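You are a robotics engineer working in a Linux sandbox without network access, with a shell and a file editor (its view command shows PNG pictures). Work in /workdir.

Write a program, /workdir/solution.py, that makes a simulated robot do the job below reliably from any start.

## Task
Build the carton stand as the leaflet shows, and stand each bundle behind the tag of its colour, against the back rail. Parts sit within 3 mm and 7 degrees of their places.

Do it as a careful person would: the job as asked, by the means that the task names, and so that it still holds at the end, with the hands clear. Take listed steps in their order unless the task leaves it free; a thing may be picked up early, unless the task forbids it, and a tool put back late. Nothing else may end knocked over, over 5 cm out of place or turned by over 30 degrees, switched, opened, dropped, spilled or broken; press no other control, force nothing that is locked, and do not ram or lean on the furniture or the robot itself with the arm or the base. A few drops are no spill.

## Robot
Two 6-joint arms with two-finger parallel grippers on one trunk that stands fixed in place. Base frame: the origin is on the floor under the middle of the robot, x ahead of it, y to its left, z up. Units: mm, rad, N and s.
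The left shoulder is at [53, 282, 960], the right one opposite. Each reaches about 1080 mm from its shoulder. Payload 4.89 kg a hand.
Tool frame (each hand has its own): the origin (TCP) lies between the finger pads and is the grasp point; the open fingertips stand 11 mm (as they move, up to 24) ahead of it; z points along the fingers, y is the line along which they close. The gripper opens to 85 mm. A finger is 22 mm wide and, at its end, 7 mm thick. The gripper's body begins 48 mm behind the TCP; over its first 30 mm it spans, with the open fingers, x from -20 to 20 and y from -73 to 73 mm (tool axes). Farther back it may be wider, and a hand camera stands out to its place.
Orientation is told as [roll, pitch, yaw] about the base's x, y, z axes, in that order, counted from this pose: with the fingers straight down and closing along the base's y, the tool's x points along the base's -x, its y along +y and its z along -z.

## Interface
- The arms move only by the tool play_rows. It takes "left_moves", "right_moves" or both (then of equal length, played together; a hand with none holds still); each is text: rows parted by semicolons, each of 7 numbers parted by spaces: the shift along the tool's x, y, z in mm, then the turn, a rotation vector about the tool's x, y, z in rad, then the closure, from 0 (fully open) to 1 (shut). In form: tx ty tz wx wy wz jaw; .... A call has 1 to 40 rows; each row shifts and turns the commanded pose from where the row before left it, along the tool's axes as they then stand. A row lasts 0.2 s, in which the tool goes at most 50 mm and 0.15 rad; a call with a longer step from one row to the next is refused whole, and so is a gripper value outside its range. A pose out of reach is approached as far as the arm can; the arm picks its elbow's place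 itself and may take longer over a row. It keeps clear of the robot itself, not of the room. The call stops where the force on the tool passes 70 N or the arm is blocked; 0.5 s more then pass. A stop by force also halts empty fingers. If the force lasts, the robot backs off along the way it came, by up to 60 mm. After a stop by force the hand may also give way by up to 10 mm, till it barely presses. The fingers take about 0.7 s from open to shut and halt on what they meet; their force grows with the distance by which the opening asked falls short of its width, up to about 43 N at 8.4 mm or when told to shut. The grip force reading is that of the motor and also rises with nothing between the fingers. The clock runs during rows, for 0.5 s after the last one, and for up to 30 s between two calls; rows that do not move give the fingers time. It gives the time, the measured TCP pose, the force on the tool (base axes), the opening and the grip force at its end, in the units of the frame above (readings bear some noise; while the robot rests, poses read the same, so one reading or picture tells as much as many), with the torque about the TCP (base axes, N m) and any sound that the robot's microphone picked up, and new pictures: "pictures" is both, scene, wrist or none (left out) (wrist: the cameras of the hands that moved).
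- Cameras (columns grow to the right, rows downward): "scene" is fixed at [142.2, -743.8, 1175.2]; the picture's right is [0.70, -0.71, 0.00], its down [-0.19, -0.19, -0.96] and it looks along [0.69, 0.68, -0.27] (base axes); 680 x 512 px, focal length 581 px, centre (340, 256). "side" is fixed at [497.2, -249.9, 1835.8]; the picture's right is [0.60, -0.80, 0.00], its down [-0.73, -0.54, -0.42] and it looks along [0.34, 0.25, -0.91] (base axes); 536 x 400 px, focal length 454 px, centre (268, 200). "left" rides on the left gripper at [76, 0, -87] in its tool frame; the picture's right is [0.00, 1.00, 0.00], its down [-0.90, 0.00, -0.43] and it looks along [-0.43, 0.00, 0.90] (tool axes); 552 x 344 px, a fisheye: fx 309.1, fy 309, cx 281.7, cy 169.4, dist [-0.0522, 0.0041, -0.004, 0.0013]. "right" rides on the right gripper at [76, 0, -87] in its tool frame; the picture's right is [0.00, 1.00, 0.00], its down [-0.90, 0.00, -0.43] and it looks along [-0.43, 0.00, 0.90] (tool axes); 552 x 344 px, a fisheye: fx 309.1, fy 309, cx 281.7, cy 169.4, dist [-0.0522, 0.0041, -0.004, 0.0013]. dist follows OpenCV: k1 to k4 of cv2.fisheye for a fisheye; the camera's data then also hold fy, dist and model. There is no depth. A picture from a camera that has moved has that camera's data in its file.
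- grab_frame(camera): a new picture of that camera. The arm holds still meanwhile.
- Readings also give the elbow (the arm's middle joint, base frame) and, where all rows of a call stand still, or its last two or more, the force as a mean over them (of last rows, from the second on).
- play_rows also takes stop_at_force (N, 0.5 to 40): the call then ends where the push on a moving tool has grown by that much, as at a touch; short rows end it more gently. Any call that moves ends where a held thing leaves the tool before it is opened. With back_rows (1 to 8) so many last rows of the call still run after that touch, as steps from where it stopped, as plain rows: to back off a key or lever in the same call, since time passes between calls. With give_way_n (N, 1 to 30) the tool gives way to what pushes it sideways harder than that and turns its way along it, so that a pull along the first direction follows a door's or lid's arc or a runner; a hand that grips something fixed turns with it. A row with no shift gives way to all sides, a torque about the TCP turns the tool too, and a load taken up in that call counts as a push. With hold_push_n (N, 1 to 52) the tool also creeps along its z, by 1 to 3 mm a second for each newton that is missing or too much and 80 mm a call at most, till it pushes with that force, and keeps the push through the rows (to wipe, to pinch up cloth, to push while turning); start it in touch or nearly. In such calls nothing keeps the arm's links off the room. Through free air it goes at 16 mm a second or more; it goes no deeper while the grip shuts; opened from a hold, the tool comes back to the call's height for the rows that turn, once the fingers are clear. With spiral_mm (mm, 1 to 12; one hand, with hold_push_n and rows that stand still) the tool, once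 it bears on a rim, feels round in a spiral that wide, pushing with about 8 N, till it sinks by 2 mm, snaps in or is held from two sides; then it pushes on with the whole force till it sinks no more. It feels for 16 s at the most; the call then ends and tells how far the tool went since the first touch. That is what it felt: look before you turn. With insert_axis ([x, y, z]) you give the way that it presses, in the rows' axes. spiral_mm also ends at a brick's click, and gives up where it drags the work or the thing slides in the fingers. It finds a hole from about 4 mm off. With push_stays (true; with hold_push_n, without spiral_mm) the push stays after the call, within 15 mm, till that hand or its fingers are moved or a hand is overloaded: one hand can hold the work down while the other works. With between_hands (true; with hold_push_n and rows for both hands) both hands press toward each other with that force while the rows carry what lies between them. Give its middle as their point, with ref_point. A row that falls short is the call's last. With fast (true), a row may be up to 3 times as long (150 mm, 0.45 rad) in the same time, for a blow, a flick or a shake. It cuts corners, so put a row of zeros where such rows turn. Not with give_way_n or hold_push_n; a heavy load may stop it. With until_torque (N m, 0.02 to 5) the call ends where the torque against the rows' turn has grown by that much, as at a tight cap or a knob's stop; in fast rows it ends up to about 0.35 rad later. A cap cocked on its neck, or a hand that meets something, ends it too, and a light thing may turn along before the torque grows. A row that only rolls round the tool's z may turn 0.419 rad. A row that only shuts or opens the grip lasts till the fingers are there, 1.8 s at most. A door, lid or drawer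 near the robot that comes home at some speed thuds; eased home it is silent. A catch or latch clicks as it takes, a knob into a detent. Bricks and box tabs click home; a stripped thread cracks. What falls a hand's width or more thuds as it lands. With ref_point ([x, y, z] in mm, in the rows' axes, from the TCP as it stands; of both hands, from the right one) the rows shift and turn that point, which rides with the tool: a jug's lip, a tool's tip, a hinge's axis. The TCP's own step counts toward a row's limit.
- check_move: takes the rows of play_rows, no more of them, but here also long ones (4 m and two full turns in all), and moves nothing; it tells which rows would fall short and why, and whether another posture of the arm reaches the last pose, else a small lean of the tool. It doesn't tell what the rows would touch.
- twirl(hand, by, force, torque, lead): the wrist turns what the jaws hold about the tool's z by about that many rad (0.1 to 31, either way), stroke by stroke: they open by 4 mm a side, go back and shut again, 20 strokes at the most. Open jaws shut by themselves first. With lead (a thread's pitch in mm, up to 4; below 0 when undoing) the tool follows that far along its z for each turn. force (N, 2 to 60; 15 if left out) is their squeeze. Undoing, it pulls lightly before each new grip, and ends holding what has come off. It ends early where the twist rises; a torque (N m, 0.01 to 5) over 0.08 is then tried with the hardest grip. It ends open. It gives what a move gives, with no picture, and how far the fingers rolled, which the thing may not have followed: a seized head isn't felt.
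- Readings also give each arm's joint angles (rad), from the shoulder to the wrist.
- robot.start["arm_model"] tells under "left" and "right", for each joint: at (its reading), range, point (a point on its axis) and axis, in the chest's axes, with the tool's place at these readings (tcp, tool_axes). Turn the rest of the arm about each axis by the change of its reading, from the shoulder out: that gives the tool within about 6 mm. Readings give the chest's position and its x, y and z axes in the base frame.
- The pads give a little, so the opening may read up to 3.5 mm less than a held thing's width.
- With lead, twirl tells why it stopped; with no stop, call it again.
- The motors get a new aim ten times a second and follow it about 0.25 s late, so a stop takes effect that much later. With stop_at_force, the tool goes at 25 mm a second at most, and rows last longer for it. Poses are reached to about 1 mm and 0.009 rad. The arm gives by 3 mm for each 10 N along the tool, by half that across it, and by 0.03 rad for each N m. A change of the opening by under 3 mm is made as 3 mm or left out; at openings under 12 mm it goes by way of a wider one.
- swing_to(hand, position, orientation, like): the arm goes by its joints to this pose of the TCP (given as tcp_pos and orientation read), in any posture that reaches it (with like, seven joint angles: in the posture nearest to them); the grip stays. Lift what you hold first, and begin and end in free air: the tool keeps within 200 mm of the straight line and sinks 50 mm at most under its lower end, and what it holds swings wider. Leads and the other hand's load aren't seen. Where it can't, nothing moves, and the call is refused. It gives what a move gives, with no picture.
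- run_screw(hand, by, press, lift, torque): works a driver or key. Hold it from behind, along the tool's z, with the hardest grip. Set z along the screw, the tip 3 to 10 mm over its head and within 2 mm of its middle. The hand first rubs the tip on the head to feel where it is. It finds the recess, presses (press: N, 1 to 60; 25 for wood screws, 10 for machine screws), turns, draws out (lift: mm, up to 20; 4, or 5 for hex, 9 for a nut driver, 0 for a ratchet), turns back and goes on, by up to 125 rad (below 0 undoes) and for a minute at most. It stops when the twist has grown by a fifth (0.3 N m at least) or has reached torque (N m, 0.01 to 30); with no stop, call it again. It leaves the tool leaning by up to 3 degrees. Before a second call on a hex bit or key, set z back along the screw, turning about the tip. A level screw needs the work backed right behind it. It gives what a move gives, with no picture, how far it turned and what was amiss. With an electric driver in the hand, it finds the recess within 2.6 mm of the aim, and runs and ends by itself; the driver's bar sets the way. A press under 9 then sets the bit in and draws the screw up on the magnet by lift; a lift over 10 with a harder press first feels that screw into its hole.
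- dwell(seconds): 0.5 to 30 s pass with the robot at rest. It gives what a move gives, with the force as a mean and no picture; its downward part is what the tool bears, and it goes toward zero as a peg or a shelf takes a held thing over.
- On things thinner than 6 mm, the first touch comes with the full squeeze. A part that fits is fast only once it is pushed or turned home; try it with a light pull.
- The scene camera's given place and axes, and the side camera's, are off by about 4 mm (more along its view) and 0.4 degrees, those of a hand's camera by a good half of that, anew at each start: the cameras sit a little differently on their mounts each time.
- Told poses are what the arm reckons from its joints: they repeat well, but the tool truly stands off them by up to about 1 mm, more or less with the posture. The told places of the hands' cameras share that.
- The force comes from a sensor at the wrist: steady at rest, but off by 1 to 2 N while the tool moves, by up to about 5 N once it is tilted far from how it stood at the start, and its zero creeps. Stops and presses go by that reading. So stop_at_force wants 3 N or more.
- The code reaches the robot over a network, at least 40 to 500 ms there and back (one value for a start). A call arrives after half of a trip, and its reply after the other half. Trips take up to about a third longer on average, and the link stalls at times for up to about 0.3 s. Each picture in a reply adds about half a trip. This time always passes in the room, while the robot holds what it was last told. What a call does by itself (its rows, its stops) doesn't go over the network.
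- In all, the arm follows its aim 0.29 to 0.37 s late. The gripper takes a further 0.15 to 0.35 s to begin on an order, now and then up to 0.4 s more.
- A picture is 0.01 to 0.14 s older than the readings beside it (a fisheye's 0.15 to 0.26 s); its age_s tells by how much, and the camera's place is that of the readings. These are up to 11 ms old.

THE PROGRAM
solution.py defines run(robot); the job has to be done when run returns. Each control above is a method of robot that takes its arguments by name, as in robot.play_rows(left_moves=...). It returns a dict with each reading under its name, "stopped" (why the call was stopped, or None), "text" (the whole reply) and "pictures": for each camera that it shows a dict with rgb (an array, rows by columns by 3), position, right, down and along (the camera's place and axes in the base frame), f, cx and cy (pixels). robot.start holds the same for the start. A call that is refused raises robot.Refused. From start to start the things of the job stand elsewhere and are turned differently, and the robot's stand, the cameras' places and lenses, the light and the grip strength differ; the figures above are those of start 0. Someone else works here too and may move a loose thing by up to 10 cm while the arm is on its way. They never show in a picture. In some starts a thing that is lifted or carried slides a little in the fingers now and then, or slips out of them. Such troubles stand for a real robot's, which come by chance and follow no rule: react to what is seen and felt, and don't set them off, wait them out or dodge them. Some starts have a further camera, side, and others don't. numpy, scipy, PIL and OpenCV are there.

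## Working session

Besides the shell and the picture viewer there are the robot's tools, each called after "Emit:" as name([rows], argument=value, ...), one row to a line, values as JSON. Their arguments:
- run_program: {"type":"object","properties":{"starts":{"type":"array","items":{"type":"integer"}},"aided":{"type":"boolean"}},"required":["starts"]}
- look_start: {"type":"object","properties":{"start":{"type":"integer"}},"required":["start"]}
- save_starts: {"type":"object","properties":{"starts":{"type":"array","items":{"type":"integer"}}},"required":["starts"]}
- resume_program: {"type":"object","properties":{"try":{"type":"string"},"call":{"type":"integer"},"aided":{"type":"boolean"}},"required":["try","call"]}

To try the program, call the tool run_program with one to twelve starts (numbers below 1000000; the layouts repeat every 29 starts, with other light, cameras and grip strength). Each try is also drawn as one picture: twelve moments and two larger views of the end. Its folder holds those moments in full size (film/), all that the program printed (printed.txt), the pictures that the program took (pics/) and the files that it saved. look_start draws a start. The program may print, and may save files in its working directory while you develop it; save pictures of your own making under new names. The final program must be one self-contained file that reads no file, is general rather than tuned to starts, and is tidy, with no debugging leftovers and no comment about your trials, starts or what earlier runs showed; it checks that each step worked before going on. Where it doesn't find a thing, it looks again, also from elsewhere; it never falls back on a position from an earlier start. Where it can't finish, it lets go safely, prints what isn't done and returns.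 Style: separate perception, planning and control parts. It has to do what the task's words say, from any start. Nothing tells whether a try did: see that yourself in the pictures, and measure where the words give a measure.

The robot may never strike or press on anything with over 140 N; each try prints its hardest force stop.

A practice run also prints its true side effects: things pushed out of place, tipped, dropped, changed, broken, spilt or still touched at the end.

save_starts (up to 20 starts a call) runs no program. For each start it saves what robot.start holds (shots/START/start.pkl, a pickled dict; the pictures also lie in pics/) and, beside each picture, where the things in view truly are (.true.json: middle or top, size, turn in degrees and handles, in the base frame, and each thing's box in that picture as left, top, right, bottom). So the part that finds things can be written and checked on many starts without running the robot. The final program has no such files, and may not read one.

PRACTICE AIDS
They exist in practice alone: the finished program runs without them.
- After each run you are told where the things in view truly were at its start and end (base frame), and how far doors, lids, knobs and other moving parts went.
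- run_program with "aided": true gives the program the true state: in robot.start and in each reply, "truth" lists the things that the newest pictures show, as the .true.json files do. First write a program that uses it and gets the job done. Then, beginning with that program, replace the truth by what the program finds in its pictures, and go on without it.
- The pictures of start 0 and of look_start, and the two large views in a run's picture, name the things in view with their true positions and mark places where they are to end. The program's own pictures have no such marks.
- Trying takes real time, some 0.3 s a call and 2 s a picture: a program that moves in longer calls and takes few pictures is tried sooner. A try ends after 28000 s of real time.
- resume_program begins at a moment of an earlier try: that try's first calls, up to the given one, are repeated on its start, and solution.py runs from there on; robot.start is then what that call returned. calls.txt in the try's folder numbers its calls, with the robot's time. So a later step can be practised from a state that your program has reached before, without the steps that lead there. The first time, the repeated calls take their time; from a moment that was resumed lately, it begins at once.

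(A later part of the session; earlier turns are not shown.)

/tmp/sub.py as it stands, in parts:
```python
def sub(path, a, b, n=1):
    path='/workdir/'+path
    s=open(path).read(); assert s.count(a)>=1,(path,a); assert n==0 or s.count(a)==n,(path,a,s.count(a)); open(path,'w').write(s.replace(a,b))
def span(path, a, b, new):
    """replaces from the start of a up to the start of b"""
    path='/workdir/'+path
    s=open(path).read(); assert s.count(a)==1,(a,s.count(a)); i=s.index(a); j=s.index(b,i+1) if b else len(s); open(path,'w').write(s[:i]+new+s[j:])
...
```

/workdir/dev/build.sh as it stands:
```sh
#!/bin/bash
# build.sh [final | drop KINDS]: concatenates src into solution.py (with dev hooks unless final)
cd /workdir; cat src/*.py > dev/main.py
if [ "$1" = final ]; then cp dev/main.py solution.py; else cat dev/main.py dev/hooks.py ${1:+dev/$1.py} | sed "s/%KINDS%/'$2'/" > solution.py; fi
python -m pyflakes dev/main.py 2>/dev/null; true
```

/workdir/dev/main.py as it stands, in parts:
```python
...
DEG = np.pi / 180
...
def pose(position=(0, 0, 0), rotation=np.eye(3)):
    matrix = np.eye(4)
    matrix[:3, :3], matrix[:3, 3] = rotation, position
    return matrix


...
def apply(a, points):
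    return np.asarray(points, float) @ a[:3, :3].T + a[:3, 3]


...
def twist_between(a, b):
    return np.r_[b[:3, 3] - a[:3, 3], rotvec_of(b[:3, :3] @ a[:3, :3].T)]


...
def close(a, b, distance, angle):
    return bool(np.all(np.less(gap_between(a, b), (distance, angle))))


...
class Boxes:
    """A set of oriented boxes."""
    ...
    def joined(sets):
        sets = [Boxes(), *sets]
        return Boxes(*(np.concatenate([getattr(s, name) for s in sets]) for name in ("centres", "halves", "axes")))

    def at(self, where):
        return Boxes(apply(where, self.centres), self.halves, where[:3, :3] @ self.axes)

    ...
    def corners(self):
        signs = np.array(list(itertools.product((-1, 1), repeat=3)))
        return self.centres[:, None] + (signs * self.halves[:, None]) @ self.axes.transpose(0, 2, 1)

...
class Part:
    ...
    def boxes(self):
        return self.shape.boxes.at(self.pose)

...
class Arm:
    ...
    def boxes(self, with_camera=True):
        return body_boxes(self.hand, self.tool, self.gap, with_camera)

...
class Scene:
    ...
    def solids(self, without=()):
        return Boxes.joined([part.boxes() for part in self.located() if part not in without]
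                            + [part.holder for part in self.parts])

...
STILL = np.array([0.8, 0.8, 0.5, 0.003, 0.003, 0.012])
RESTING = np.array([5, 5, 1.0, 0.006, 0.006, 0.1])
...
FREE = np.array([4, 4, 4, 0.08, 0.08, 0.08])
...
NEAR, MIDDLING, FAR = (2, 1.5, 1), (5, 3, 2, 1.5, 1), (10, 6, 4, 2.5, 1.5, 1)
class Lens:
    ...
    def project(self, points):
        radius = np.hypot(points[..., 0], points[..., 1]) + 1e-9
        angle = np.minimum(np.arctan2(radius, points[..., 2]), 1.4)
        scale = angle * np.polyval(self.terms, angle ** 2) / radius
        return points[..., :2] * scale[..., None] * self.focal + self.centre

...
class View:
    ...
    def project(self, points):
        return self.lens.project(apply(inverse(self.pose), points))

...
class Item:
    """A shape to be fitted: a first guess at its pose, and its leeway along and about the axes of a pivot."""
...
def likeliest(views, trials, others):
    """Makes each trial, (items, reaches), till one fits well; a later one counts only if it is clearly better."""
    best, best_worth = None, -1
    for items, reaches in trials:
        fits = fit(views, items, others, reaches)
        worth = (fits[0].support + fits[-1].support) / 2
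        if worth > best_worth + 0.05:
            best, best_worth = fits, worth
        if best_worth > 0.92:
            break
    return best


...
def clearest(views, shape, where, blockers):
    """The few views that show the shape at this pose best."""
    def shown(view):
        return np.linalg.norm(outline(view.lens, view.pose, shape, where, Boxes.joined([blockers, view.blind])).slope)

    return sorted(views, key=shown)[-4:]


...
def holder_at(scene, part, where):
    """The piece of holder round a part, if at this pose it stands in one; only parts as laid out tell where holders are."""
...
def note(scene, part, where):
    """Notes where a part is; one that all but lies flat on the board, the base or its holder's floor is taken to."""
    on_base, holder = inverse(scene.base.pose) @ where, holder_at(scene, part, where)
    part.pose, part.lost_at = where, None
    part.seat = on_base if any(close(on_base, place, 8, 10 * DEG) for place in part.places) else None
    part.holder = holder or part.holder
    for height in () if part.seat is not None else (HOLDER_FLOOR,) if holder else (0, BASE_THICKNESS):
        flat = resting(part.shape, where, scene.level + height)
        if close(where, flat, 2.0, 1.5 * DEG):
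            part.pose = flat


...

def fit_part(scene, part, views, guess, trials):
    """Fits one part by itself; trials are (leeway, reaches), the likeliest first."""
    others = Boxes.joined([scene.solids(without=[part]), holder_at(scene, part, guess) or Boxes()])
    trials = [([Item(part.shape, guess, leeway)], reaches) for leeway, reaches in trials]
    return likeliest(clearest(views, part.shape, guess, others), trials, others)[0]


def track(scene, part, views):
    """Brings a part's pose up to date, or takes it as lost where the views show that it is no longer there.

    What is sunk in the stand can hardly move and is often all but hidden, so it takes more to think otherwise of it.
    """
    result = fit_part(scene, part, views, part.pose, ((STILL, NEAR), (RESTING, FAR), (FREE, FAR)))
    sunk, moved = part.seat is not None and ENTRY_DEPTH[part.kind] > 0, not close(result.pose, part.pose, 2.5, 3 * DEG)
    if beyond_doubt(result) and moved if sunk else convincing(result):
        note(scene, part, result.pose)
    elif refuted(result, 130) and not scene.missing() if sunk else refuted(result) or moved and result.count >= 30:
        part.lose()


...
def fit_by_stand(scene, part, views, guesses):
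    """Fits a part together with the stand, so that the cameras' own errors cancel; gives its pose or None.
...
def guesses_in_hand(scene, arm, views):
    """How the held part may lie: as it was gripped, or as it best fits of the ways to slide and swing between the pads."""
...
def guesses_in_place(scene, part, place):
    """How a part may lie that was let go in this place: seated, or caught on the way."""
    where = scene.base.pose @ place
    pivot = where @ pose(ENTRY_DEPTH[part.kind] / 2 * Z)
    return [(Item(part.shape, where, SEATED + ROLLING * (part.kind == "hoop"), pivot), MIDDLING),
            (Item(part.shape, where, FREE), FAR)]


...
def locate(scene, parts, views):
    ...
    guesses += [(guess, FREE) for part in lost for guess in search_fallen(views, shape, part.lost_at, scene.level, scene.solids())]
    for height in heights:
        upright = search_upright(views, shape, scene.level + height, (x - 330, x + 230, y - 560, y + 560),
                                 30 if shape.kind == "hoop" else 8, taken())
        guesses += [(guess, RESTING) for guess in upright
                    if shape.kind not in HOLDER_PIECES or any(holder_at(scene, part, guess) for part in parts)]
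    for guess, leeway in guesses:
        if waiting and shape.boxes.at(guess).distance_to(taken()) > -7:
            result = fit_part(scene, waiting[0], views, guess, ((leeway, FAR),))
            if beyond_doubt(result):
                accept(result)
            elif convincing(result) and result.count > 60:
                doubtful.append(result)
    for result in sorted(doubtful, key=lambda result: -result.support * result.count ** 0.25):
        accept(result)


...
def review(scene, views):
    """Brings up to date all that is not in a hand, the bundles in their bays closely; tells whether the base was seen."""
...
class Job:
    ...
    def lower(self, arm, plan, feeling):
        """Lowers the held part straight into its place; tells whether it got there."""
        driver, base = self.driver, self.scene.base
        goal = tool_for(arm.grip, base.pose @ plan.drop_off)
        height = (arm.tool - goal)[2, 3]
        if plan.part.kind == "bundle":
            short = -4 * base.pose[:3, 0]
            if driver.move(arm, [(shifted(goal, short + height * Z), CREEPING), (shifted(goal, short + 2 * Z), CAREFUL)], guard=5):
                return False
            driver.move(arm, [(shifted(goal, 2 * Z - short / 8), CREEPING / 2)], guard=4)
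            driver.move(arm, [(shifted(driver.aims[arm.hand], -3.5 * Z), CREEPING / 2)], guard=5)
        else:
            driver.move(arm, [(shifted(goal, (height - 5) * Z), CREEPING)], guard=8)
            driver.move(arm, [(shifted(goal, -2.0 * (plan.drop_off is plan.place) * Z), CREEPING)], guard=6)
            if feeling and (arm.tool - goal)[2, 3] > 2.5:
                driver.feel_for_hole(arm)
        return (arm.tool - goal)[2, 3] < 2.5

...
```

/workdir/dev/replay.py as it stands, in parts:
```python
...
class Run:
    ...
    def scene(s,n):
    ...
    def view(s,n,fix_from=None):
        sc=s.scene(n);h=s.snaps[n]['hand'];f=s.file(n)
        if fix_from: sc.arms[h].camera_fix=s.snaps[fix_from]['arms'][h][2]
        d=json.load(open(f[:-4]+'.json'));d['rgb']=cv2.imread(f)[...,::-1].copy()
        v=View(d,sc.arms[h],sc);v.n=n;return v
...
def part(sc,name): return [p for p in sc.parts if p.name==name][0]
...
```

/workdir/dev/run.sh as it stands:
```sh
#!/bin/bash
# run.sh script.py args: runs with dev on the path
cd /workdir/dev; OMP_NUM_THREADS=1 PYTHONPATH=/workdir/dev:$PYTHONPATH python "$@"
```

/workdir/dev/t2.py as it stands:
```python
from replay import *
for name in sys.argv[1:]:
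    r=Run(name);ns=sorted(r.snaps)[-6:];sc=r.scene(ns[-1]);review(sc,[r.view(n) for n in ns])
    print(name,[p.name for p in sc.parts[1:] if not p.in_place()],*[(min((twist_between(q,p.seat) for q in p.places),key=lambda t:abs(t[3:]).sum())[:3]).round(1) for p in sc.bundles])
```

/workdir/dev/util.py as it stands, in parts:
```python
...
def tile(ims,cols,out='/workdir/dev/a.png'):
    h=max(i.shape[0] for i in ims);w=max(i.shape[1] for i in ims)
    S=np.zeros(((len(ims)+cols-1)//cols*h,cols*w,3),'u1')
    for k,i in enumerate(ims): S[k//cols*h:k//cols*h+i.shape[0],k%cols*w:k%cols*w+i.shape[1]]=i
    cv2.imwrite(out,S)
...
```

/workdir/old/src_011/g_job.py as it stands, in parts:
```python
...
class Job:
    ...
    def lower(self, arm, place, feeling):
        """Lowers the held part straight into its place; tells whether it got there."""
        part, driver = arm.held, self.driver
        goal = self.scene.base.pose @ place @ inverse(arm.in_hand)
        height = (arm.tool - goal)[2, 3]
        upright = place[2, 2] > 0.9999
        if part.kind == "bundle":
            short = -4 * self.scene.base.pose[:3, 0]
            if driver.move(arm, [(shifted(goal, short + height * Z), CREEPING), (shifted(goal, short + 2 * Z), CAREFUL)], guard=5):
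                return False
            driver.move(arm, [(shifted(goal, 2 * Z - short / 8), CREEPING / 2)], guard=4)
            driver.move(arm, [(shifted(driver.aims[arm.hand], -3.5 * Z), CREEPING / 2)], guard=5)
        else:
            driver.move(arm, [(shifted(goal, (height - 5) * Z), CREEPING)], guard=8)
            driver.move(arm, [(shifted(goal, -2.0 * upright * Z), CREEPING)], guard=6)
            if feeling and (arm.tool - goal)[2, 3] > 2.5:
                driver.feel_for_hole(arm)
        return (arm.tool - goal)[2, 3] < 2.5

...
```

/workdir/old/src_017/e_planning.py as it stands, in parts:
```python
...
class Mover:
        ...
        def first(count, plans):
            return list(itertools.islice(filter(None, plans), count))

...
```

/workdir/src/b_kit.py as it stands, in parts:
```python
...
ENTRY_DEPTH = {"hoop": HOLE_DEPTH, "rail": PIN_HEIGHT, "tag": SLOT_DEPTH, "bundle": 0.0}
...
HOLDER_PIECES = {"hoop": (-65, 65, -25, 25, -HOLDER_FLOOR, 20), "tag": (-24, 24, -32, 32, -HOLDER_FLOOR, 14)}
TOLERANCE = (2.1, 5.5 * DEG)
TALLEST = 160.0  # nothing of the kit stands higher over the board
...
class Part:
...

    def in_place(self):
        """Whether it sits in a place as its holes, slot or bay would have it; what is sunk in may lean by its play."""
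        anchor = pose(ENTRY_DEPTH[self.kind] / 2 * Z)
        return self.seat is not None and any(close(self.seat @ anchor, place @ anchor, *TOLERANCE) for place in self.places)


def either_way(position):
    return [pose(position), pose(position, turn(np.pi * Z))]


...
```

View /workdir/dev/a.png

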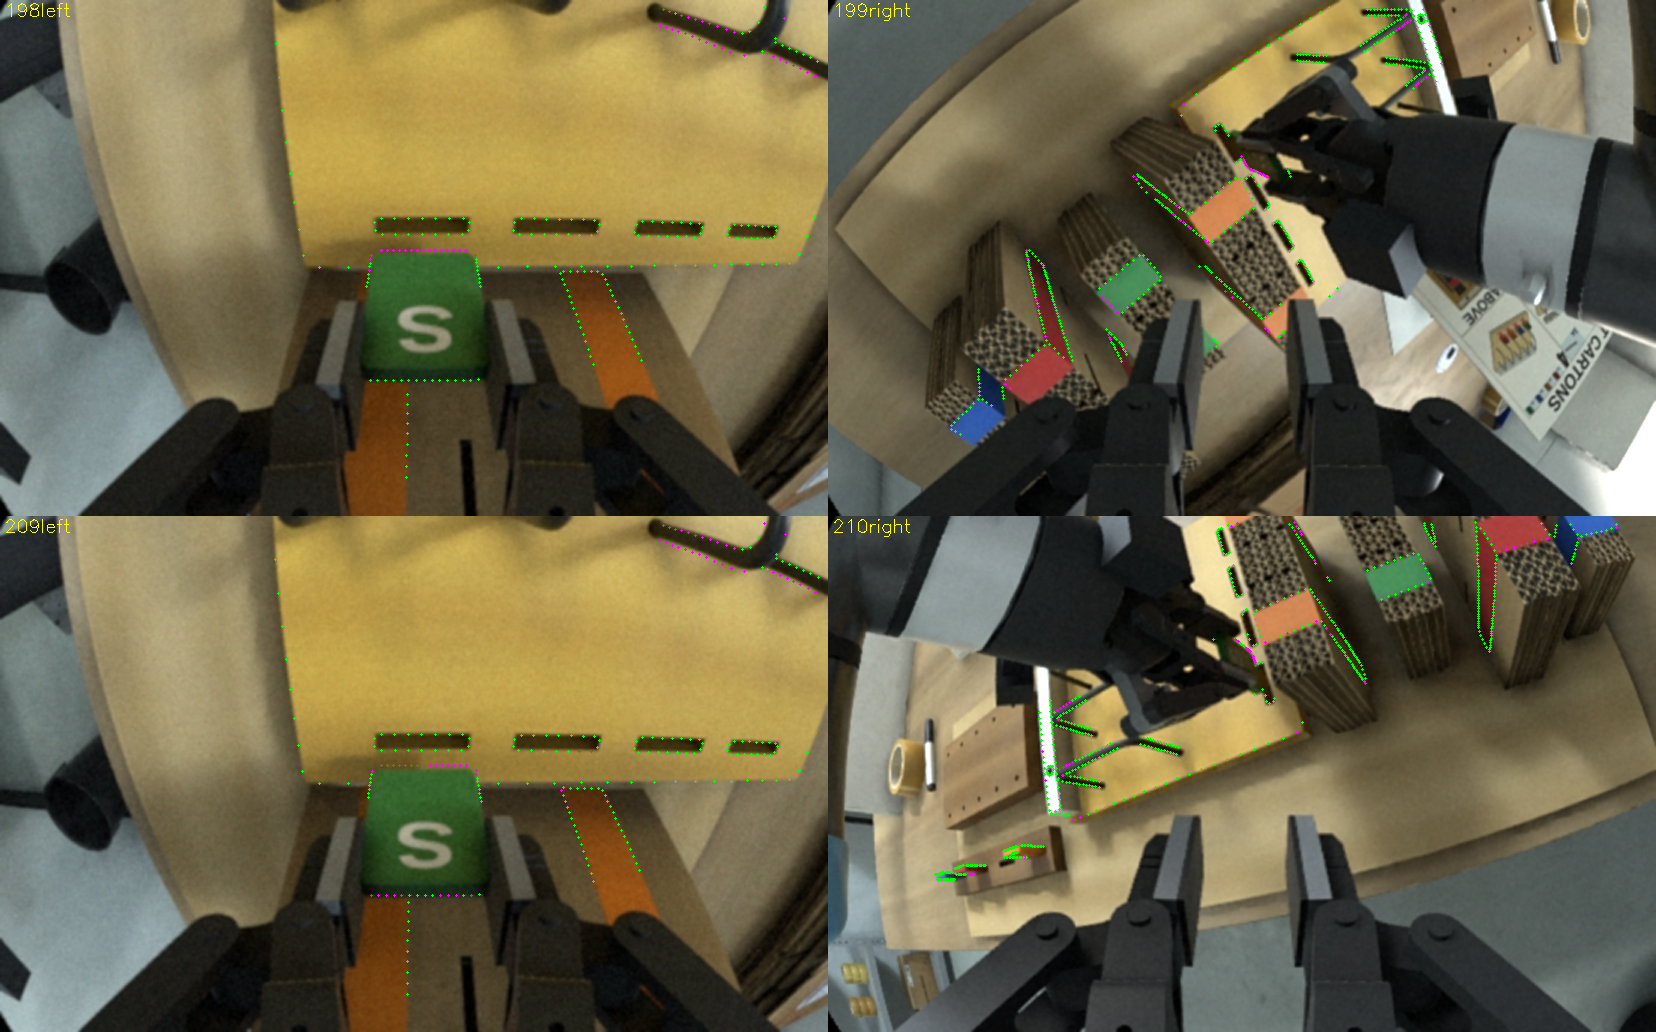

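```bash
cd /workdir; sed -n '/^\[12[2-9]/,/^\[16[0-9]/p' runs/020_start46/log.txt | cut -c1-200 | head -75
```

```text
[122   274s]    fit rail grey [122] sup 1.00 n 63 moved [ 0.02 -0.23  0.1   0.    0.   -0.08] to [720.04 -20.7  757.93]
[123   278s]    play right 12 {'stop_at_force': 6} at [720.2 -90.4 791.3] err [ 0.29 -0.19  0.07 -0.    0.11 -0.09] F [-0.2  0.1  0.4] gap 36.0 0.1  
[124   280s]    play right 3  at [720.2 -90.4 791.2] err [ 0.29 -0.19 -0.03 -0.    0.11 -0.09] F [ 0.1 -0.1  0.3] gap 18.0 26.3  
[125   282s]    play right 6 {'stop_at_force': 15} at [720.4 -89.8 811.4] err [ 0.49  0.41  0.17 -0.12  0.11 -0.04] F [-0.1 -0.6 -0.4] gap 18.0 26.9  
[125   282s] PUT  back rail     right cost 18.1 site [  0. -65.  21.] w18 tilt 24 roll   98 str 805 room 4.6 open 29 lean 14 cpu 0.0
[126   287s]    play left 18  at [ 439.7  419.2 1037.4] err [-0.3  -0.8  -0.43 -0.23 -0.29 -0.  ] F [ 1.3 -0.5 -0.3] gap 24.1 0.0  
[127   293s]    play right 23  at [989.4 -90.1 847.8] err [ 0.34  0.09  0.72  0.17 -0.13  0.06] F [-0.3 -0.6 -0.2] gap 18.0 27.1  
[128   298s]    play left 19  at [913.5  36.8 954.9] err [ 0.83  0.45 -1.01  0.09  0.08  0.34] F [ 0.   0.3 -0.2] gap 24.1 0.1  
[130   298s]    fit base yellow [129, 130] sup 0.89 n 615 moved [ 0.28 -0.08  0.32 -0.14  0.04  0.1 ] to [885.1  -20.65 780.15]
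[130   298s]    fit rail grey [129, 130] sup 0.84 n 136 moved [-0.36  0.48  0.5   0.03  0.14 -0.02] to [997.01 -20.17 815.86]
[130   298s]    fit rail grey [129, 130] sup 0.99 n 134 moved [-1.36  0.85  1.14  0.16  1.83  0.09] to [996.01 -19.81 816.5 ]
[130   298s]    fit base yellow [129, 130] sup 0.95 n 612 moved [ 0.15 -0.24 -0.01 -0.35  0.19  0.12] to [884.97 -20.81 779.83]
[130   298s]    fit rail grey [129, 130] sup 0.99 n 134 moved [-0.18 -0.2  -0.4  -0.1   0.59 -0.04] to [995.82 -20.01 816.1 ]
[131   301s]    play right 4 {'stop_at_force': 8} at [989.4 -89.4 842.5] err [-0.34  1.02  0.   -0.07 -0.13  0.04] F [-0.1 -0.8 -0.1] gap 18.0 26.6  
[132   304s]    play right 10 {'stop_at_force': 6} at [989.3 -90.2 831. ] err [-0.44  0.22  4.81  0.16 -0.22  0.23] F [-1.4 -1.8  0.8] gap 18.0 27.3 stopped in row 10 (right hand): the force on the to
[132   304s] LOWER FAILED back rail
[133   306s]    play right 5  at [990.8 -90.1 845.9] err [ 1.06  0.32 -0.29  0.05 -0.23  0.23] F [-0.2 -1.1 -1.2] gap 18.0 26.6  
[135   306s]    fit base yellow [134, 135] sup 0.89 n 609 moved [ 0.1   0.09  0.36 -0.15  0.05 -0.01] to [885.07 -20.72 780.19]
[135   306s]    fit rail grey [134, 135] sup 0.84 n 132 moved [-0.02  0.07 -0.36 -0.28  0.08 -0.05] to [998.25 -20.25 814.12]
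[135   306s]    fit rail grey [134, 135] sup 0.98 n 131 moved [-0.81  0.47  0.31 -0.12  1.19  0.03] to [997.46 -19.85 814.78]
[135   306s]    fit base yellow [134, 135] sup 0.90 n 605 moved [ 0.02  0.    0.2  -0.3   0.14 -0.01] to [884.99 -20.81 780.03]
[135   306s]    fit rail grey [134, 135] sup 0.97 n 118 moved [ 0.08 -0.36 -0.67 -0.11  0.41 -0.07] to [997.54 -20.21 814.11]
[136   308s]    play right 4 {'stop_at_force': 8} at [990.2 -90.1 841.2] err [0.41 0.23 0.3  0.06 0.19 0.15] F [-0.4 -1.3 -0.8] gap 18.0 27.2  
[137   311s]    play right 9 {'stop_at_force': 6} at [990.  -90.5 831.5] err [ 0.21 -0.17  5.12  0.36  0.06  0.21] F [-0.8 -0.9  0. ] gap 18.0 27.4 stopped in row 9 (right hand): the force on the tool
[138   317s]    play right 3 {'hold_push_n': 10, 'spiral_mm': 4, 'insert_axis': [-0.32404302839486837, -0.3029759986062019, 0.8962151862232962]} at [987.9 -91.4 823.1] err [-2.1  -0.9  -8.4   0.27  0.
[139   318s]    play right 3  at [987.9 -91.4 823.2] err [0.  0.  0.1 0.  0.  0. ] F [-1.  -0.7  0. ] gap 29.2 0.1  
[140   321s]    play right 8  at [ 976.6 -108.2  868.7] err [0.08 0.29 0.01 0.   0.   0.  ] F [ 0.1 -1.4 -0.2] gap 29.2 0.0  
[142   321s]    fit base yellow [141, 142] sup 0.88 n 603 moved [ 0.23  0.08  0.43 -0.29  0.11  0.01] to [885.22 -20.72 780.27]
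[142   321s]    fit rail grey [141, 142] sup 0.44 n 91 moved [-0.93 -0.55 -0.16  0.1  -0.17 -0.07] to [996.06 -21.26 779.67]
[142   321s]    fit base yellow [141, 142] sup 0.94 n 610 moved [-0.04 -0.08 -0.19 -0.42  0.18  0.03] to [884.95 -20.89 779.64]
[142   321s]    fit rail grey [141, 142] sup 0.99 n 191 moved [  0.12  -0.54  12.78   0.28 -17.03  -0.03] to [997.11 -21.25 792.62]
[142   321s] NOT SEATED back rail [997.07 -21.35 793.16   0.68 -17.21  -0.05]
[142   321s] PICK back rail     left  cost 21.3 site [  0. 113.  14.] w18 tilt 42 roll   88 str 786 room 5.3 open 29 at [990. 100. 818.] cpu 1.7
[143   326s]    play left 7  at [978.2 132.7 854. ] err [-0.26  1.17 -0.59  0.02 -0.07  0.1 ] F [ 0.2 -0.5  0.6] gap 24.1 0.1  
[144   328s]    play left 3  at [978.2 132.6 854. ] err [-0.15  0.6  -0.36  0.01 -0.04  0.06] F [ 0.4 -0.6  0.7] gap 28.8 0.0  
[145   328s]    fit rail grey [145] sup 0.90 n 31 moved [ 0.11  0.38 -0.46 -0.09 -0.   -0.11] to [997.18 -20.97 792.69]
[145   328s]    fit rail grey [145] sup 1.00 n 32 moved [ 0.35  1.09 -0.87 -0.17 -0.01 -0.05] to [997.42 -20.26 792.29]
[146   331s]    play left 12 {'stop_at_force': 6} at [990.3 101.6 815.7] err [ 0.03  0.59 -0.7   0.19 -0.06  0.15] F [0.5 0.  0.5] gap 28.8 0.1  
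[147   333s]    play left 3  at [990.2 101.7 815.7] err [-0.07  0.69 -0.7   0.21  0.03  0.2 ] F [ 0.1 -0.4  0.4] gap 18.0 26.7  
[148   336s]    play left 7 {'stop_at_force': 15} at [989.9 101.5 846.5] err [-0.36  0.4   0.1   0.38 -0.01  0.08] F [ 0.2 -0.6 -1. ] gap 18.0 27.1  
[148   336s] PUT  back rail     left  cost 14.6 site [  0. 113.  14.] w18 tilt 41 roll   87 str 808 room 5.5 open 29 lean 10 cpu 0.0
[149   341s]    play right 24  at [ 440.  -419.7 1037.3] err [ 0.    0.3  -0.53  0.23 -0.17 -0.11] F [ 0.  -0.4  0.4] gap 29.2 0.1  
[150   343s]    play left 5  at [992.9 101.1 836.5] err [-0.1   0.37 -0.57  0.07 -0.09  0.08] F [ 0.8 -1.  -0.1] gap 18.0 26.4  
[151   349s]    play right 20  at [976.  -74.3 914.8] err [-0.36 -0.01 -1.12 -0.28  0.09 -0.05] F [-0.7 -0.9 -0.5] gap 29.2 0.1  
[153   349s]    fit base yellow [152, 153] sup 0.96 n 413 moved [-0.02  0.16  0.35 -0.11  0.03 -0.25] to [884.93 -20.73 780.18]
[153   349s]    fit rail grey [152, 153] sup 0.99 n 132 moved [-0.   -1.84  0.13 -0.44 -0.03 -0.07] to [997.54 -21.98 812.95]
[154   352s]    play left 4 {'stop_at_force': 8} at [993.8 102.5 831.9] err [0.4  0.31 0.2  0.32 0.23 0.18] F [ 0.8 -0.7  0.3] gap 18.0 26.8  
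[155   354s]    play left 8 {'stop_at_force': 6} at [993.6 102.5 817.5] err [ 0.2   0.31 -0.45  0.32  0.23  0.18] F [ 0.2 -0.3 -0.2] gap 18.0 26.8  
[156   356s]    play left 3  at [993.6 102.6 817.9] err [ 0.2   0.41 -0.05  0.32  0.23  0.18] F [ 0.7 -0.6  1. ] gap 29.2 0.0  
[157   358s]    play left 8  at [987.1 134.9 856. ] err [0.39 0.58 0.33 0.3  0.14 0.25] F [ 0.6 -0.9  0.3] gap 29.2 0.0  
[159   358s]    fit base yellow [158, 159] sup 0.95 n 386 moved [-0.07 -0.21  0.35 -0.15  0.07  0.05] to [884.86 -20.93 780.19]
[159   358s]    fit rail grey [158, 159] sup 0.99 n 147 moved [ 0.17  0.19  0.17 -0.01 -0.04  0.41] to [997.11 -20.88 780.  ]
[159   358s] SEAT back rail [ 0.24  0.31 -0.05  0.14 -0.11  0.36] base [884.86 -20.93 779.83  -0.     0.    -0.13] 
[159   358s] PICK green tag     left  cost  3.1 site [ 0.  0. 41.] w 6 tilt  0 roll   85 str 639 room 9.0 open 24 at [775. 217. 816.] cpu 0.2
[160   362s]    play left 9  at [775.5 217.2 867.1] err [ 0.66  0.53  1.02 -0.   -0.    0.17] F [ 0.9 -0.2  0.2] gap 29.2 0.0  
```

```bash
cd /workdir; sed -n '/^\[ 9[3-9]/,/^\[117/p' runs/020_start38/log.txt | cut -c1-200 | head -50
```

```text
[ 93   233s]    play left 3  at [805.3 244.7 858.2] err [ 0.   -0.29 -0.21 -0.17  0.    0.27] F [0.8 0.5 1. ] gap 6.0 18.3  
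[ 94   236s]    play left 10 {'stop_at_force': 15} at [805.2 244.6 897.9] err [-0.1  -0.39 -0.51 -0.17  0.    0.27] F [ 0.7  0.7 -1.1] gap 6.0 18.6  
[ 94   236s] PUT  hoop 1        left  cost  3.1 site [ 0.  0. 83.] w 6 tilt  0 roll   69 str 741 room 9.2 open 24 lean 0 cpu 0.0
[ 95   243s]    play left 29  at [760.5 -42.2 895.8] err [ 0.3  -0.12 -0.81  0.11 -0.01  0.15] F [ 0.8  0.4 -0.4] gap 6.0 19.5  
[ 96   253s]    play right 40  at [ 671.6 -126.2  935.8] err [ 0.57 -0.98  0.5   0.06  0.31 -0.  ] F [-3.4  1.2 -2.8] gap 24.0 0.1  
[ 98   253s]    fit base yellow [97, 98] sup 0.98 n 678 moved [ 0.38 -0.1  -0.02  0.03  0.04 -0.05] to [811.02 -70.19 780.34]
[ 98   253s]    fit hoop dark [97, 98] sup 0.90 n 92 moved [ 0.07  0.48  0.11  0.13 -0.08 -0.05] to [760.58 -41.52 799.77]
[ 99   256s]    play left 4 {'stop_at_force': 8} at [760.6 -42.5 890.6] err [-0.15 -0.05 -0.3   0.22 -0.13  0.15] F [ 0.8  0.5 -0.1] gap 6.0 19.3  
[100   260s]    play left 20 {'stop_at_force': 6} at [761.1 -42.7 863.2] err [ 0.35 -0.25  8.68  0.21 -0.24  0.15] F [0.8 0.3 1.2] gap 6.0 18.5 stopped in row 18 (left hand): the force on the tool cha
[100   260s] LOWER FAILED hoop 1
[101   262s]    play left 8  at [760.7 -42.6 896.4] err [-0.05 -0.15 -0.12 -0.17  0.18 -0.31] F [ 0.9  0.5 -0.9] gap 6.0 19.1  
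[103   262s]    fit base yellow [102, 103] sup 0.98 n 677 moved [-0.01 -0.01  0.04  0.03  0.04  0.01] to [811.01 -70.2  780.4 ]
[103   262s]    fit hoop dark [102, 103] sup 0.93 n 91 moved [0.06 0.66 0.01 0.34 0.   0.01] to [760.31 -41.9  800.25]
[104   265s]    play left 4 {'stop_at_force': 8} at [760.7 -42.7 891.4] err [-0.06 -0.09  0.    0.16  0.26 -0.36] F [0.6 0.1 0. ] gap 6.0 18.8  
[105   269s]    play left 20 {'stop_at_force': 6} at [760.5 -43.3 863.2] err [-0.26 -0.69  8.59  0.02 -0.08 -0.3 ] F [ 0.3 -0.4  0.7] gap 6.0 18.9 stopped in row 19 (left hand): the force on the tool 
[106   287s]    play left 3 {'hold_push_n': 10, 'spiral_mm': 4, 'insert_axis': [0.006999942833473391, 0.0009999753334374653, 0.999975000112333]} at [763.1 -44.7 860.7] err [ 2.6  -1.4  -2.5  -0.14  0.
[106   287s] LOWER FAILED hoop 1
[107   290s]    play left 9  at [760.9 -44.6 893.1] err [ 0.14 -1.99 -3.51 -0.08  0.16  0.15] F [ 0.1 -0.3 -1.2] gap 6.0 18.8  
[109   290s]    fit base yellow [108, 109] sup 0.98 n 673 moved [-0.22 -0.82  0.05  0.02  0.04  0.16] to [810.79 -71.02 780.41]
[109   290s]    fit hoop dark [108, 109] sup 0.73 n 89 moved [-0.12  1.51 -0.33  0.82  0.19  0.01] to [760.36 -42.77 796.52]
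[109   290s]    fit hoop dark [108, 109] sup 0.95 n 114 moved [ 0.45  2.16 -5.19  1.26 -0.11  0.29] to [760.92 -42.12 791.66]
[109   290s]    fit base yellow [108, 109] sup 0.98 n 668 moved [-0.25 -1.03  0.04  0.02  0.05  0.16] to [810.76 -71.24 780.4 ]
[109   290s]    fit hoop dark [108, 109] sup 0.96 n 112 moved [ 0.08 -0.24  0.28 -0.04 -0.03  0.01] to [761.   -42.36 791.94]
[110   292s]    play left 6 {'stop_at_force': 8} at [760.5 -45.6 884.7] err [ 0.28 -1.99 -3.4  -0.38 -0.    0.3 ] F [ 0.3 -0.1 -0.3] gap 6.0 18.8  
[111   294s]    play left 16 {'stop_at_force': 6} at [760.3 -45.9 880.7] err [ 0.08 -2.29 21.06 -0.27 -0.01  0.36] F [ 0.6  0.6 -0.2] gap 6.0 19.0 stopped in row 6 (left hand): the force on the tool c
[112   300s]    play left 3 {'hold_push_n': 10, 'spiral_mm': 4, 'insert_axis': [0.032994010826119816, 0.003997811536795659, 0.9994475537778469]} at [761.3 -44.4 860.2] err [  1.     1.5  -20.5   -0.13
[113   302s]    play left 3  at [761.3 -44.4 860.2] err [0. 0. 0. 0. 0. 0.] F [ 0.7 -0.1  0.7] gap 12.9 0.1  
[114   304s]    play left 3  at [761.3 -44.4 860.2] err [0. 0. 0. 0. 0. 0.] F [0.7 0.1 0.4] gap 24.0 0.0  
[115   306s]    play left 8  at [761.8 -44.1 909.9] err [ 0.5  0.3 -0.3  0.   0.   0. ] F [ 0.6  0.  -0.6] gap 24.0 0.0  
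[117   306s]    fit base yellow [116, 117] sup 0.98 n 673 moved [-0.08  0.14  0.11  0.03  0.06 -0.  ] to [810.68 -71.1  780.47]
```

```bash
cd /workdir/dev; cat > /tmp/z.py <<'EOF'
from replay import *
ims=[]
for name,n in (('020_start42',198),('020_start42',191),('020_start42',215),('020_start43',212)):
    r=Run(name)
    n=min(k for k in r.snaps if k>=n)
    sc=r.scene(n);v=r.view(n);p=part(sc,'green tag' if '42' in name else 'blue tag')
    w=p.pose if n!=215 else sc.base.pose@p.places[0]
    c=v.project(apply(w,p.shape.middle));R=64;s=6
    M=np.float32([[s,0,-(c[0]-R)*s],[0,s,-(c[1]-R)*s]])
    im=cv2.warpAffine(np.clip(v.rgb*1.4,0,255).astype('u1'),M,(2*R*s,2*R*s),flags=cv2.INTER_CUBIC)[...,::-1].copy()
    for q in v.project(p.shape.boxes.at(w).corners()[0]):
        cv2.circle(im,tuple(np.round((q-c+R)*s).astype(int)),3,(0,255,255),-1)
    ims.append(im)
tile(ims,2)
EOF
./run.sh /tmp/z.py
```

```text
(no output)
```

View /workdir/dev/a.png

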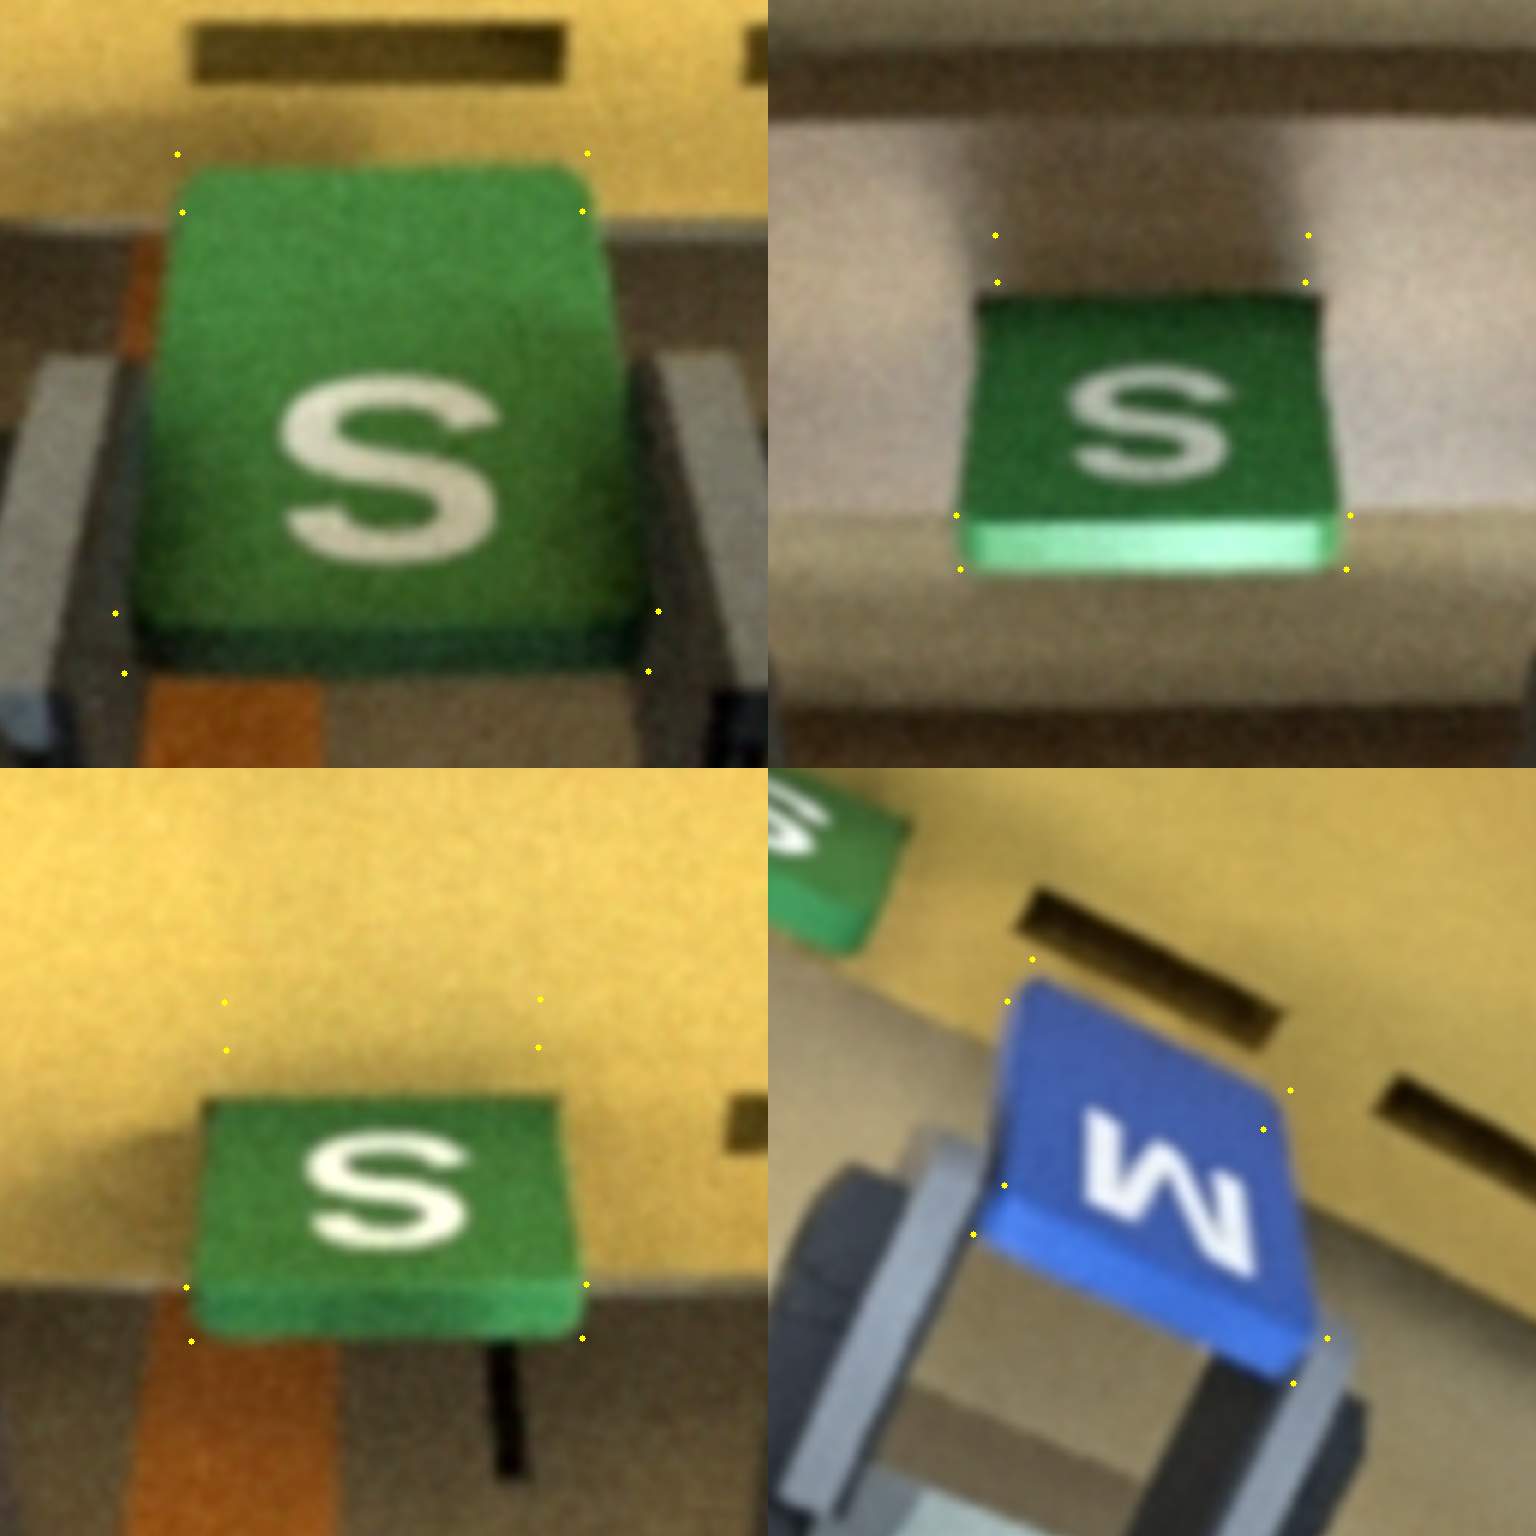

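```bash
cd /workdir/dev; cat sub.py; cat > /tmp/p.py <<'EOF'
from sub import *
span(B,'    def in_place(self):','\n\ndef either_way','''    def in_place(self):
        """Whether it stands in one of its places; what has sunk right down at its holes, pins or slot can only be in them."""
        twists = [twist_between(place, self.seat) for place in self.places if self.seat is not None and close(place, self.seat, *AT_PLACE)]
        return any((twist[2] if ENTRY_DEPTH[self.kind] else np.linalg.norm(twist[:3])) < TOLERANCE[0]
                   and np.linalg.norm(twist[3:]) < TOLERANCE[1] for twist in twists)
''')
sub(B,'TOLERANCE = (2.1, 5.5 * DEG)','AT_PLACE, TOLERANCE = (8.0, 10 * DEG), (2.1, 5.5 * DEG)  # how near a part is that sits at its place, and in it')
sub(D,'close(on_base, place, 8, 10 * DEG)','close(on_base, place, *AT_PLACE)')
sub(D,'worth = (fits[0].support + fits[-1].support) / 2','worth = (fits[0].support + fits[-1].support * min(1, fits[-1].count / 60)) / 2')
span(D,'def fit_part(','\n\ndef track(','''def fit_part(scene, part, views, guesses):
    """Fits one part by itself; guesses are (item, reaches), the likeliest first."""
    where = guesses[0][0].guess
    others = Boxes.joined([scene.solids(without=[part]), holder_at(scene, part, where) or Boxes()])
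    return likeliest(clearest(views, part.shape, where, others), [([item], reaches) for item, reaches in guesses], others)[0]
''')
sub(D,'''    result = fit_part(scene, part, views, part.pose, ((STILL, NEAR), (RESTING, FAR), (FREE, FAR)))
    sunk, moved = part.seat is not None and ENTRY_DEPTH[part.kind] > 0, not close(result.pose, part.pose, 2.5, 3 * DEG)
''','''    sunk = part.seat is not None and ENTRY_DEPTH[part.kind] > 0
    loose = [(Item(part.shape, part.pose, leeway), reaches) for leeway, reaches in ((STILL, NEAR), (RESTING, FAR), (FREE, FAR))]
    result = fit_part(scene, part, views, guesses_in_place(scene, part, part.seat) if sunk else loose)
    moved = not close(result.pose, part.pose, 2.5, 3 * DEG)
''')
sub(D,'result = fit_part(scene, waiting[0], views, guess, ((leeway, FAR),))','result = fit_part(scene, waiting[0], views, [(Item(shape, guess, leeway), FAR)])')
sub(G,'"""Lowers the held part straight into its place; tells whether it got there."""','"""Lowers the held part straight into its place; tells whether it got far enough to settle there."""')
sub(G,'''        height = (arm.tool - goal)[2, 3]
''','''        height, upright = (arm.tool - goal)[2, 3], plan.drop_off is plan.place
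        allowed = max(2.5, upright * ENTRY_DEPTH[plan.part.kind] / 2)
''')
sub(G,'-2.0 * (plan.drop_off is plan.place) * Z','-2.0 * upright * Z')
sub(G,'if feeling and (arm.tool - goal)[2, 3] > 2.5:','if feeling and (arm.tool - goal)[2, 3] > allowed:')
sub(G,'return (arm.tool - goal)[2, 3] < 2.5','return (arm.tool - goal)[2, 3] < allowed')
EOF
./run.sh /tmp/p.py && ./build.sh drop none; sed -n '/def in_place/,/def kit_parts/p' ../src/b_kit.py
cat > /tmp/r1.py <<'EOF'
from replay import *
r=Run('020_start42')
for a,b in ((198,199),(209,210)):
    sc=r.scene(b);arm=[x for x in sc.arms.values() if x.held][0];vs=[r.view(a),r.view(b)];t=time.time()
    w=fit_by_stand(sc,arm.held,vs,guesses_in_hand(sc,arm,vs));print(a,None if w is None else twist_between(arm.held.pose,w).round(2),time.time()-t)
sc=r.scene(206);review(sc,[r.view(n) for n in (202,204,206)])
for h in sc.hoops: print(h.name,h.in_place(),h.seat[:3,3].round(1),h.seat[2,:3].round(3))
EOF
./run.sh /tmp/r1.py; ./run.sh t2.py 020_start{38,39,40,41,42,43,44,45,46,47,48,49} 019_start34
```

```text
def sub(path, a, b, n=1):
    path='/workdir/'+path
    s=open(path).read(); assert s.count(a)>=1,(path,a); assert n==0 or s.count(a)==n,(path,a,s.count(a)); open(path,'w').write(s.replace(a,b))
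def span(path, a, b, new):
    """replaces from the start of a up to the start of b"""
    path='/workdir/'+path
    s=open(path).read(); assert s.count(a)==1,(a,s.count(a)); i=s.index(a); j=s.index(b,i+1) if b else len(s); open(path,'w').write(s[:i]+new+s[j:])
A,B,C,D,E,F,G=['src/'+n+'.py' for n in 'a_geometry b_kit c_robot d_perception e_planning f_control g_job'.split()]
    def in_place(self):
        """Whether it stands in one of its places; what has sunk right down at its holes, pins or slot can only be in them."""
        twists = [twist_between(place, self.seat) for place in self.places if self.seat is not None and close(place, self.seat, *AT_PLACE)]
        return any((twist[2] if ENTRY_DEPTH[self.kind] else np.linalg.norm(twist[:3])) < TOLERANCE[0]
                   and np.linalg.norm(twist[3:]) < TOLERANCE[1] for twist in twists)


def either_way(position):
    return [pose(position), pose(position, turn(np.pi * Z))]


def kit_parts():
198 [ 0.09 -1.15 -0.11 -0.01  0.    0.  ] 2.701460838317871
209 [-0.18 -1.    0.25 -0.01  0.    0.  ] 2.582319974899292
hoop 1 True [ 25.  104.1 -20.8] [-0.  0.  1.]
hoop 2 True [ 24.6   0.1 -20.7] [-0.  0.  1.]
hoop 3 True [ 25.4 -51.9 -20.8] [0. 0. 1.]
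hoop 4 True [ 24.6  52.5 -20.7] [-0.  0.  1.]
hoop 5 True [  25.  -103.3  -20.6] [-0.01 -0.06  1.  ]
020_start38 [] [0.2 0.1 0.7] [ 0.3 -0.5  0.7] [0.5 0.7 0.5] [0.4 0.1 0.4]
020_start39 [] [-0.3  0.2  0.2] [0.1 0.7 0.3] [-0.3 -0.6 -0.2] [ 0.5 -0.2 -0.1]
020_start40 [] [ 0.  -0.2  0.5] [0.1 0.3 0.7] [ 0.9 -1.  -0. ] [ 1.  -0.2  0. ]
020_start41 [] [ 0.5 -0.1 -0.2] [-0.6  0.2  0.2] [ 0.3 -0.  -0.2] [ 0.6  0.1 -0.2]
020_start42 [] [-0.3 -1.4  0.4] [-0.1 -1.6  0.4] [-0.1  0.5  0.2] [ 0.8 -0.   0.2]
020_start43 [] [ 0.3 -0.   0.2] [-1.4  0.2  0.5] [ 0.1 -0.5 -0. ] [ 0.3 -0.1  0.1]
020_start44 [] [-0.1  0.1  0.4] [-0.4  0.3  0.6] [-0.7  0.4  0.3] [0.6 0.9 0.3]
020_start45 [] [0.7 0.4 0.5] [-0.1 -0.3  0.7] [ 0.2 -1.4  0.5] [1.1 0.1 0.3]
020_start46 [] [0.3 0.7 0.2] [-0.6  0.8  0.2] [ 0.5 -0.4 -0.1] [ 0.7 -0.1 -0. ]
020_start47 [] [-0.1 -0.   0. ] [-0.   0.4  0.3] [ 0.8  0.6 -0.6] [ 0.8 -0.5 -0.4]
020_start48 [] [0.4 0.  0.2] [-0.5  0.9  0.4] [ 0.3 -0.5  0.1] [-0.   0.5  0.4]
020_start49 [] [0.3 0.4 0.2] [0.2 0.3 0.3] [ 0.9 -0.9 -0.1] [ 0.6 -0.2  0.1]Traceback (most recent call last):
  File "/workdir/dev/t2.py", line 4, in <module>
    print(name,[p.name for p in sc.parts[1:] if not p.in_place()],*[(min((twist_between(q,p.seat) for q in p.places),key=lambda t:abs(t[3:]).sum())[:3]).round(1) for p in sc.bundles])
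                                                                     ~~~^^^^^^^^^^^^^^^^^^^^^^^^^^^^^^^^^^^^^^^^^^^^^^^^^^^^^^^^^^^^^^^^^^^^^^^^^^^
  File "/workdir/dev/t2.py", line 4, in <genexpr>
    print(name,[p.name for p in sc.parts[1:] if not p.in_place()],*[(min((twist_between(q,p.seat) for q in p.places),key=lambda t:abs(t[3:]).sum())[:3]).round(1) for p in sc.bundles])
                                                                          ~~~~~~~~~~~~~^^^^^^^^^^
  File "/workdir/dev/main.py", line 70, in twist_between
    return np.r_[b[:3, 3] - a[:3, 3], rotvec_of(b[:3, :3] @ a[:3, :3].T)]
                 ~^^^^^^^
TypeError: 'NoneType' object is not subscriptable
```

```bash
cd /workdir/dev; (./run.sh fake.py 0 9 > b1.txt 2>&1 &) ; ./run.sh fake.py 13 17 > b2.txt 2>&1; sleep 3; cat b1.txt b2.txt; sed -i 's/    if (len(views)<=2 and _S\[.n.\]>3) or mounts is not None or r\[0\].support>0.5 and _S\[.n.\]>3:/    if mounts is not None or (len(items)>1 or r[0].support>0.75) and _S["n"]>3:/' hooks.py; grep -n "mounts is not None" hooks.py; ./build.sh drop none; cp -r ../src ../old/src_021
```

```text
0 True sim 620 calls 199 pics 93 parks 9 cpu 25 slow 3.6 ['PUT  back rail     right lean 14']
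9 True sim 652 calls 198 pics 93 parks 11 cpu 33 slow 5.2 ['wind0']
13 True sim 673 calls 202 pics 93 parks 14 cpu 32 slow 2.3 ['PUT  red tag       right4 lean 8', 'wind1']
17 True sim 567 calls 190 pics 93 parks 5 cpu 23 slow 4.2 ['PUT  back rail     left  lean 10']
35:    if mounts is not None or (len(items)>1 or r[0].support>0.75) and _S["n"]>3:
```

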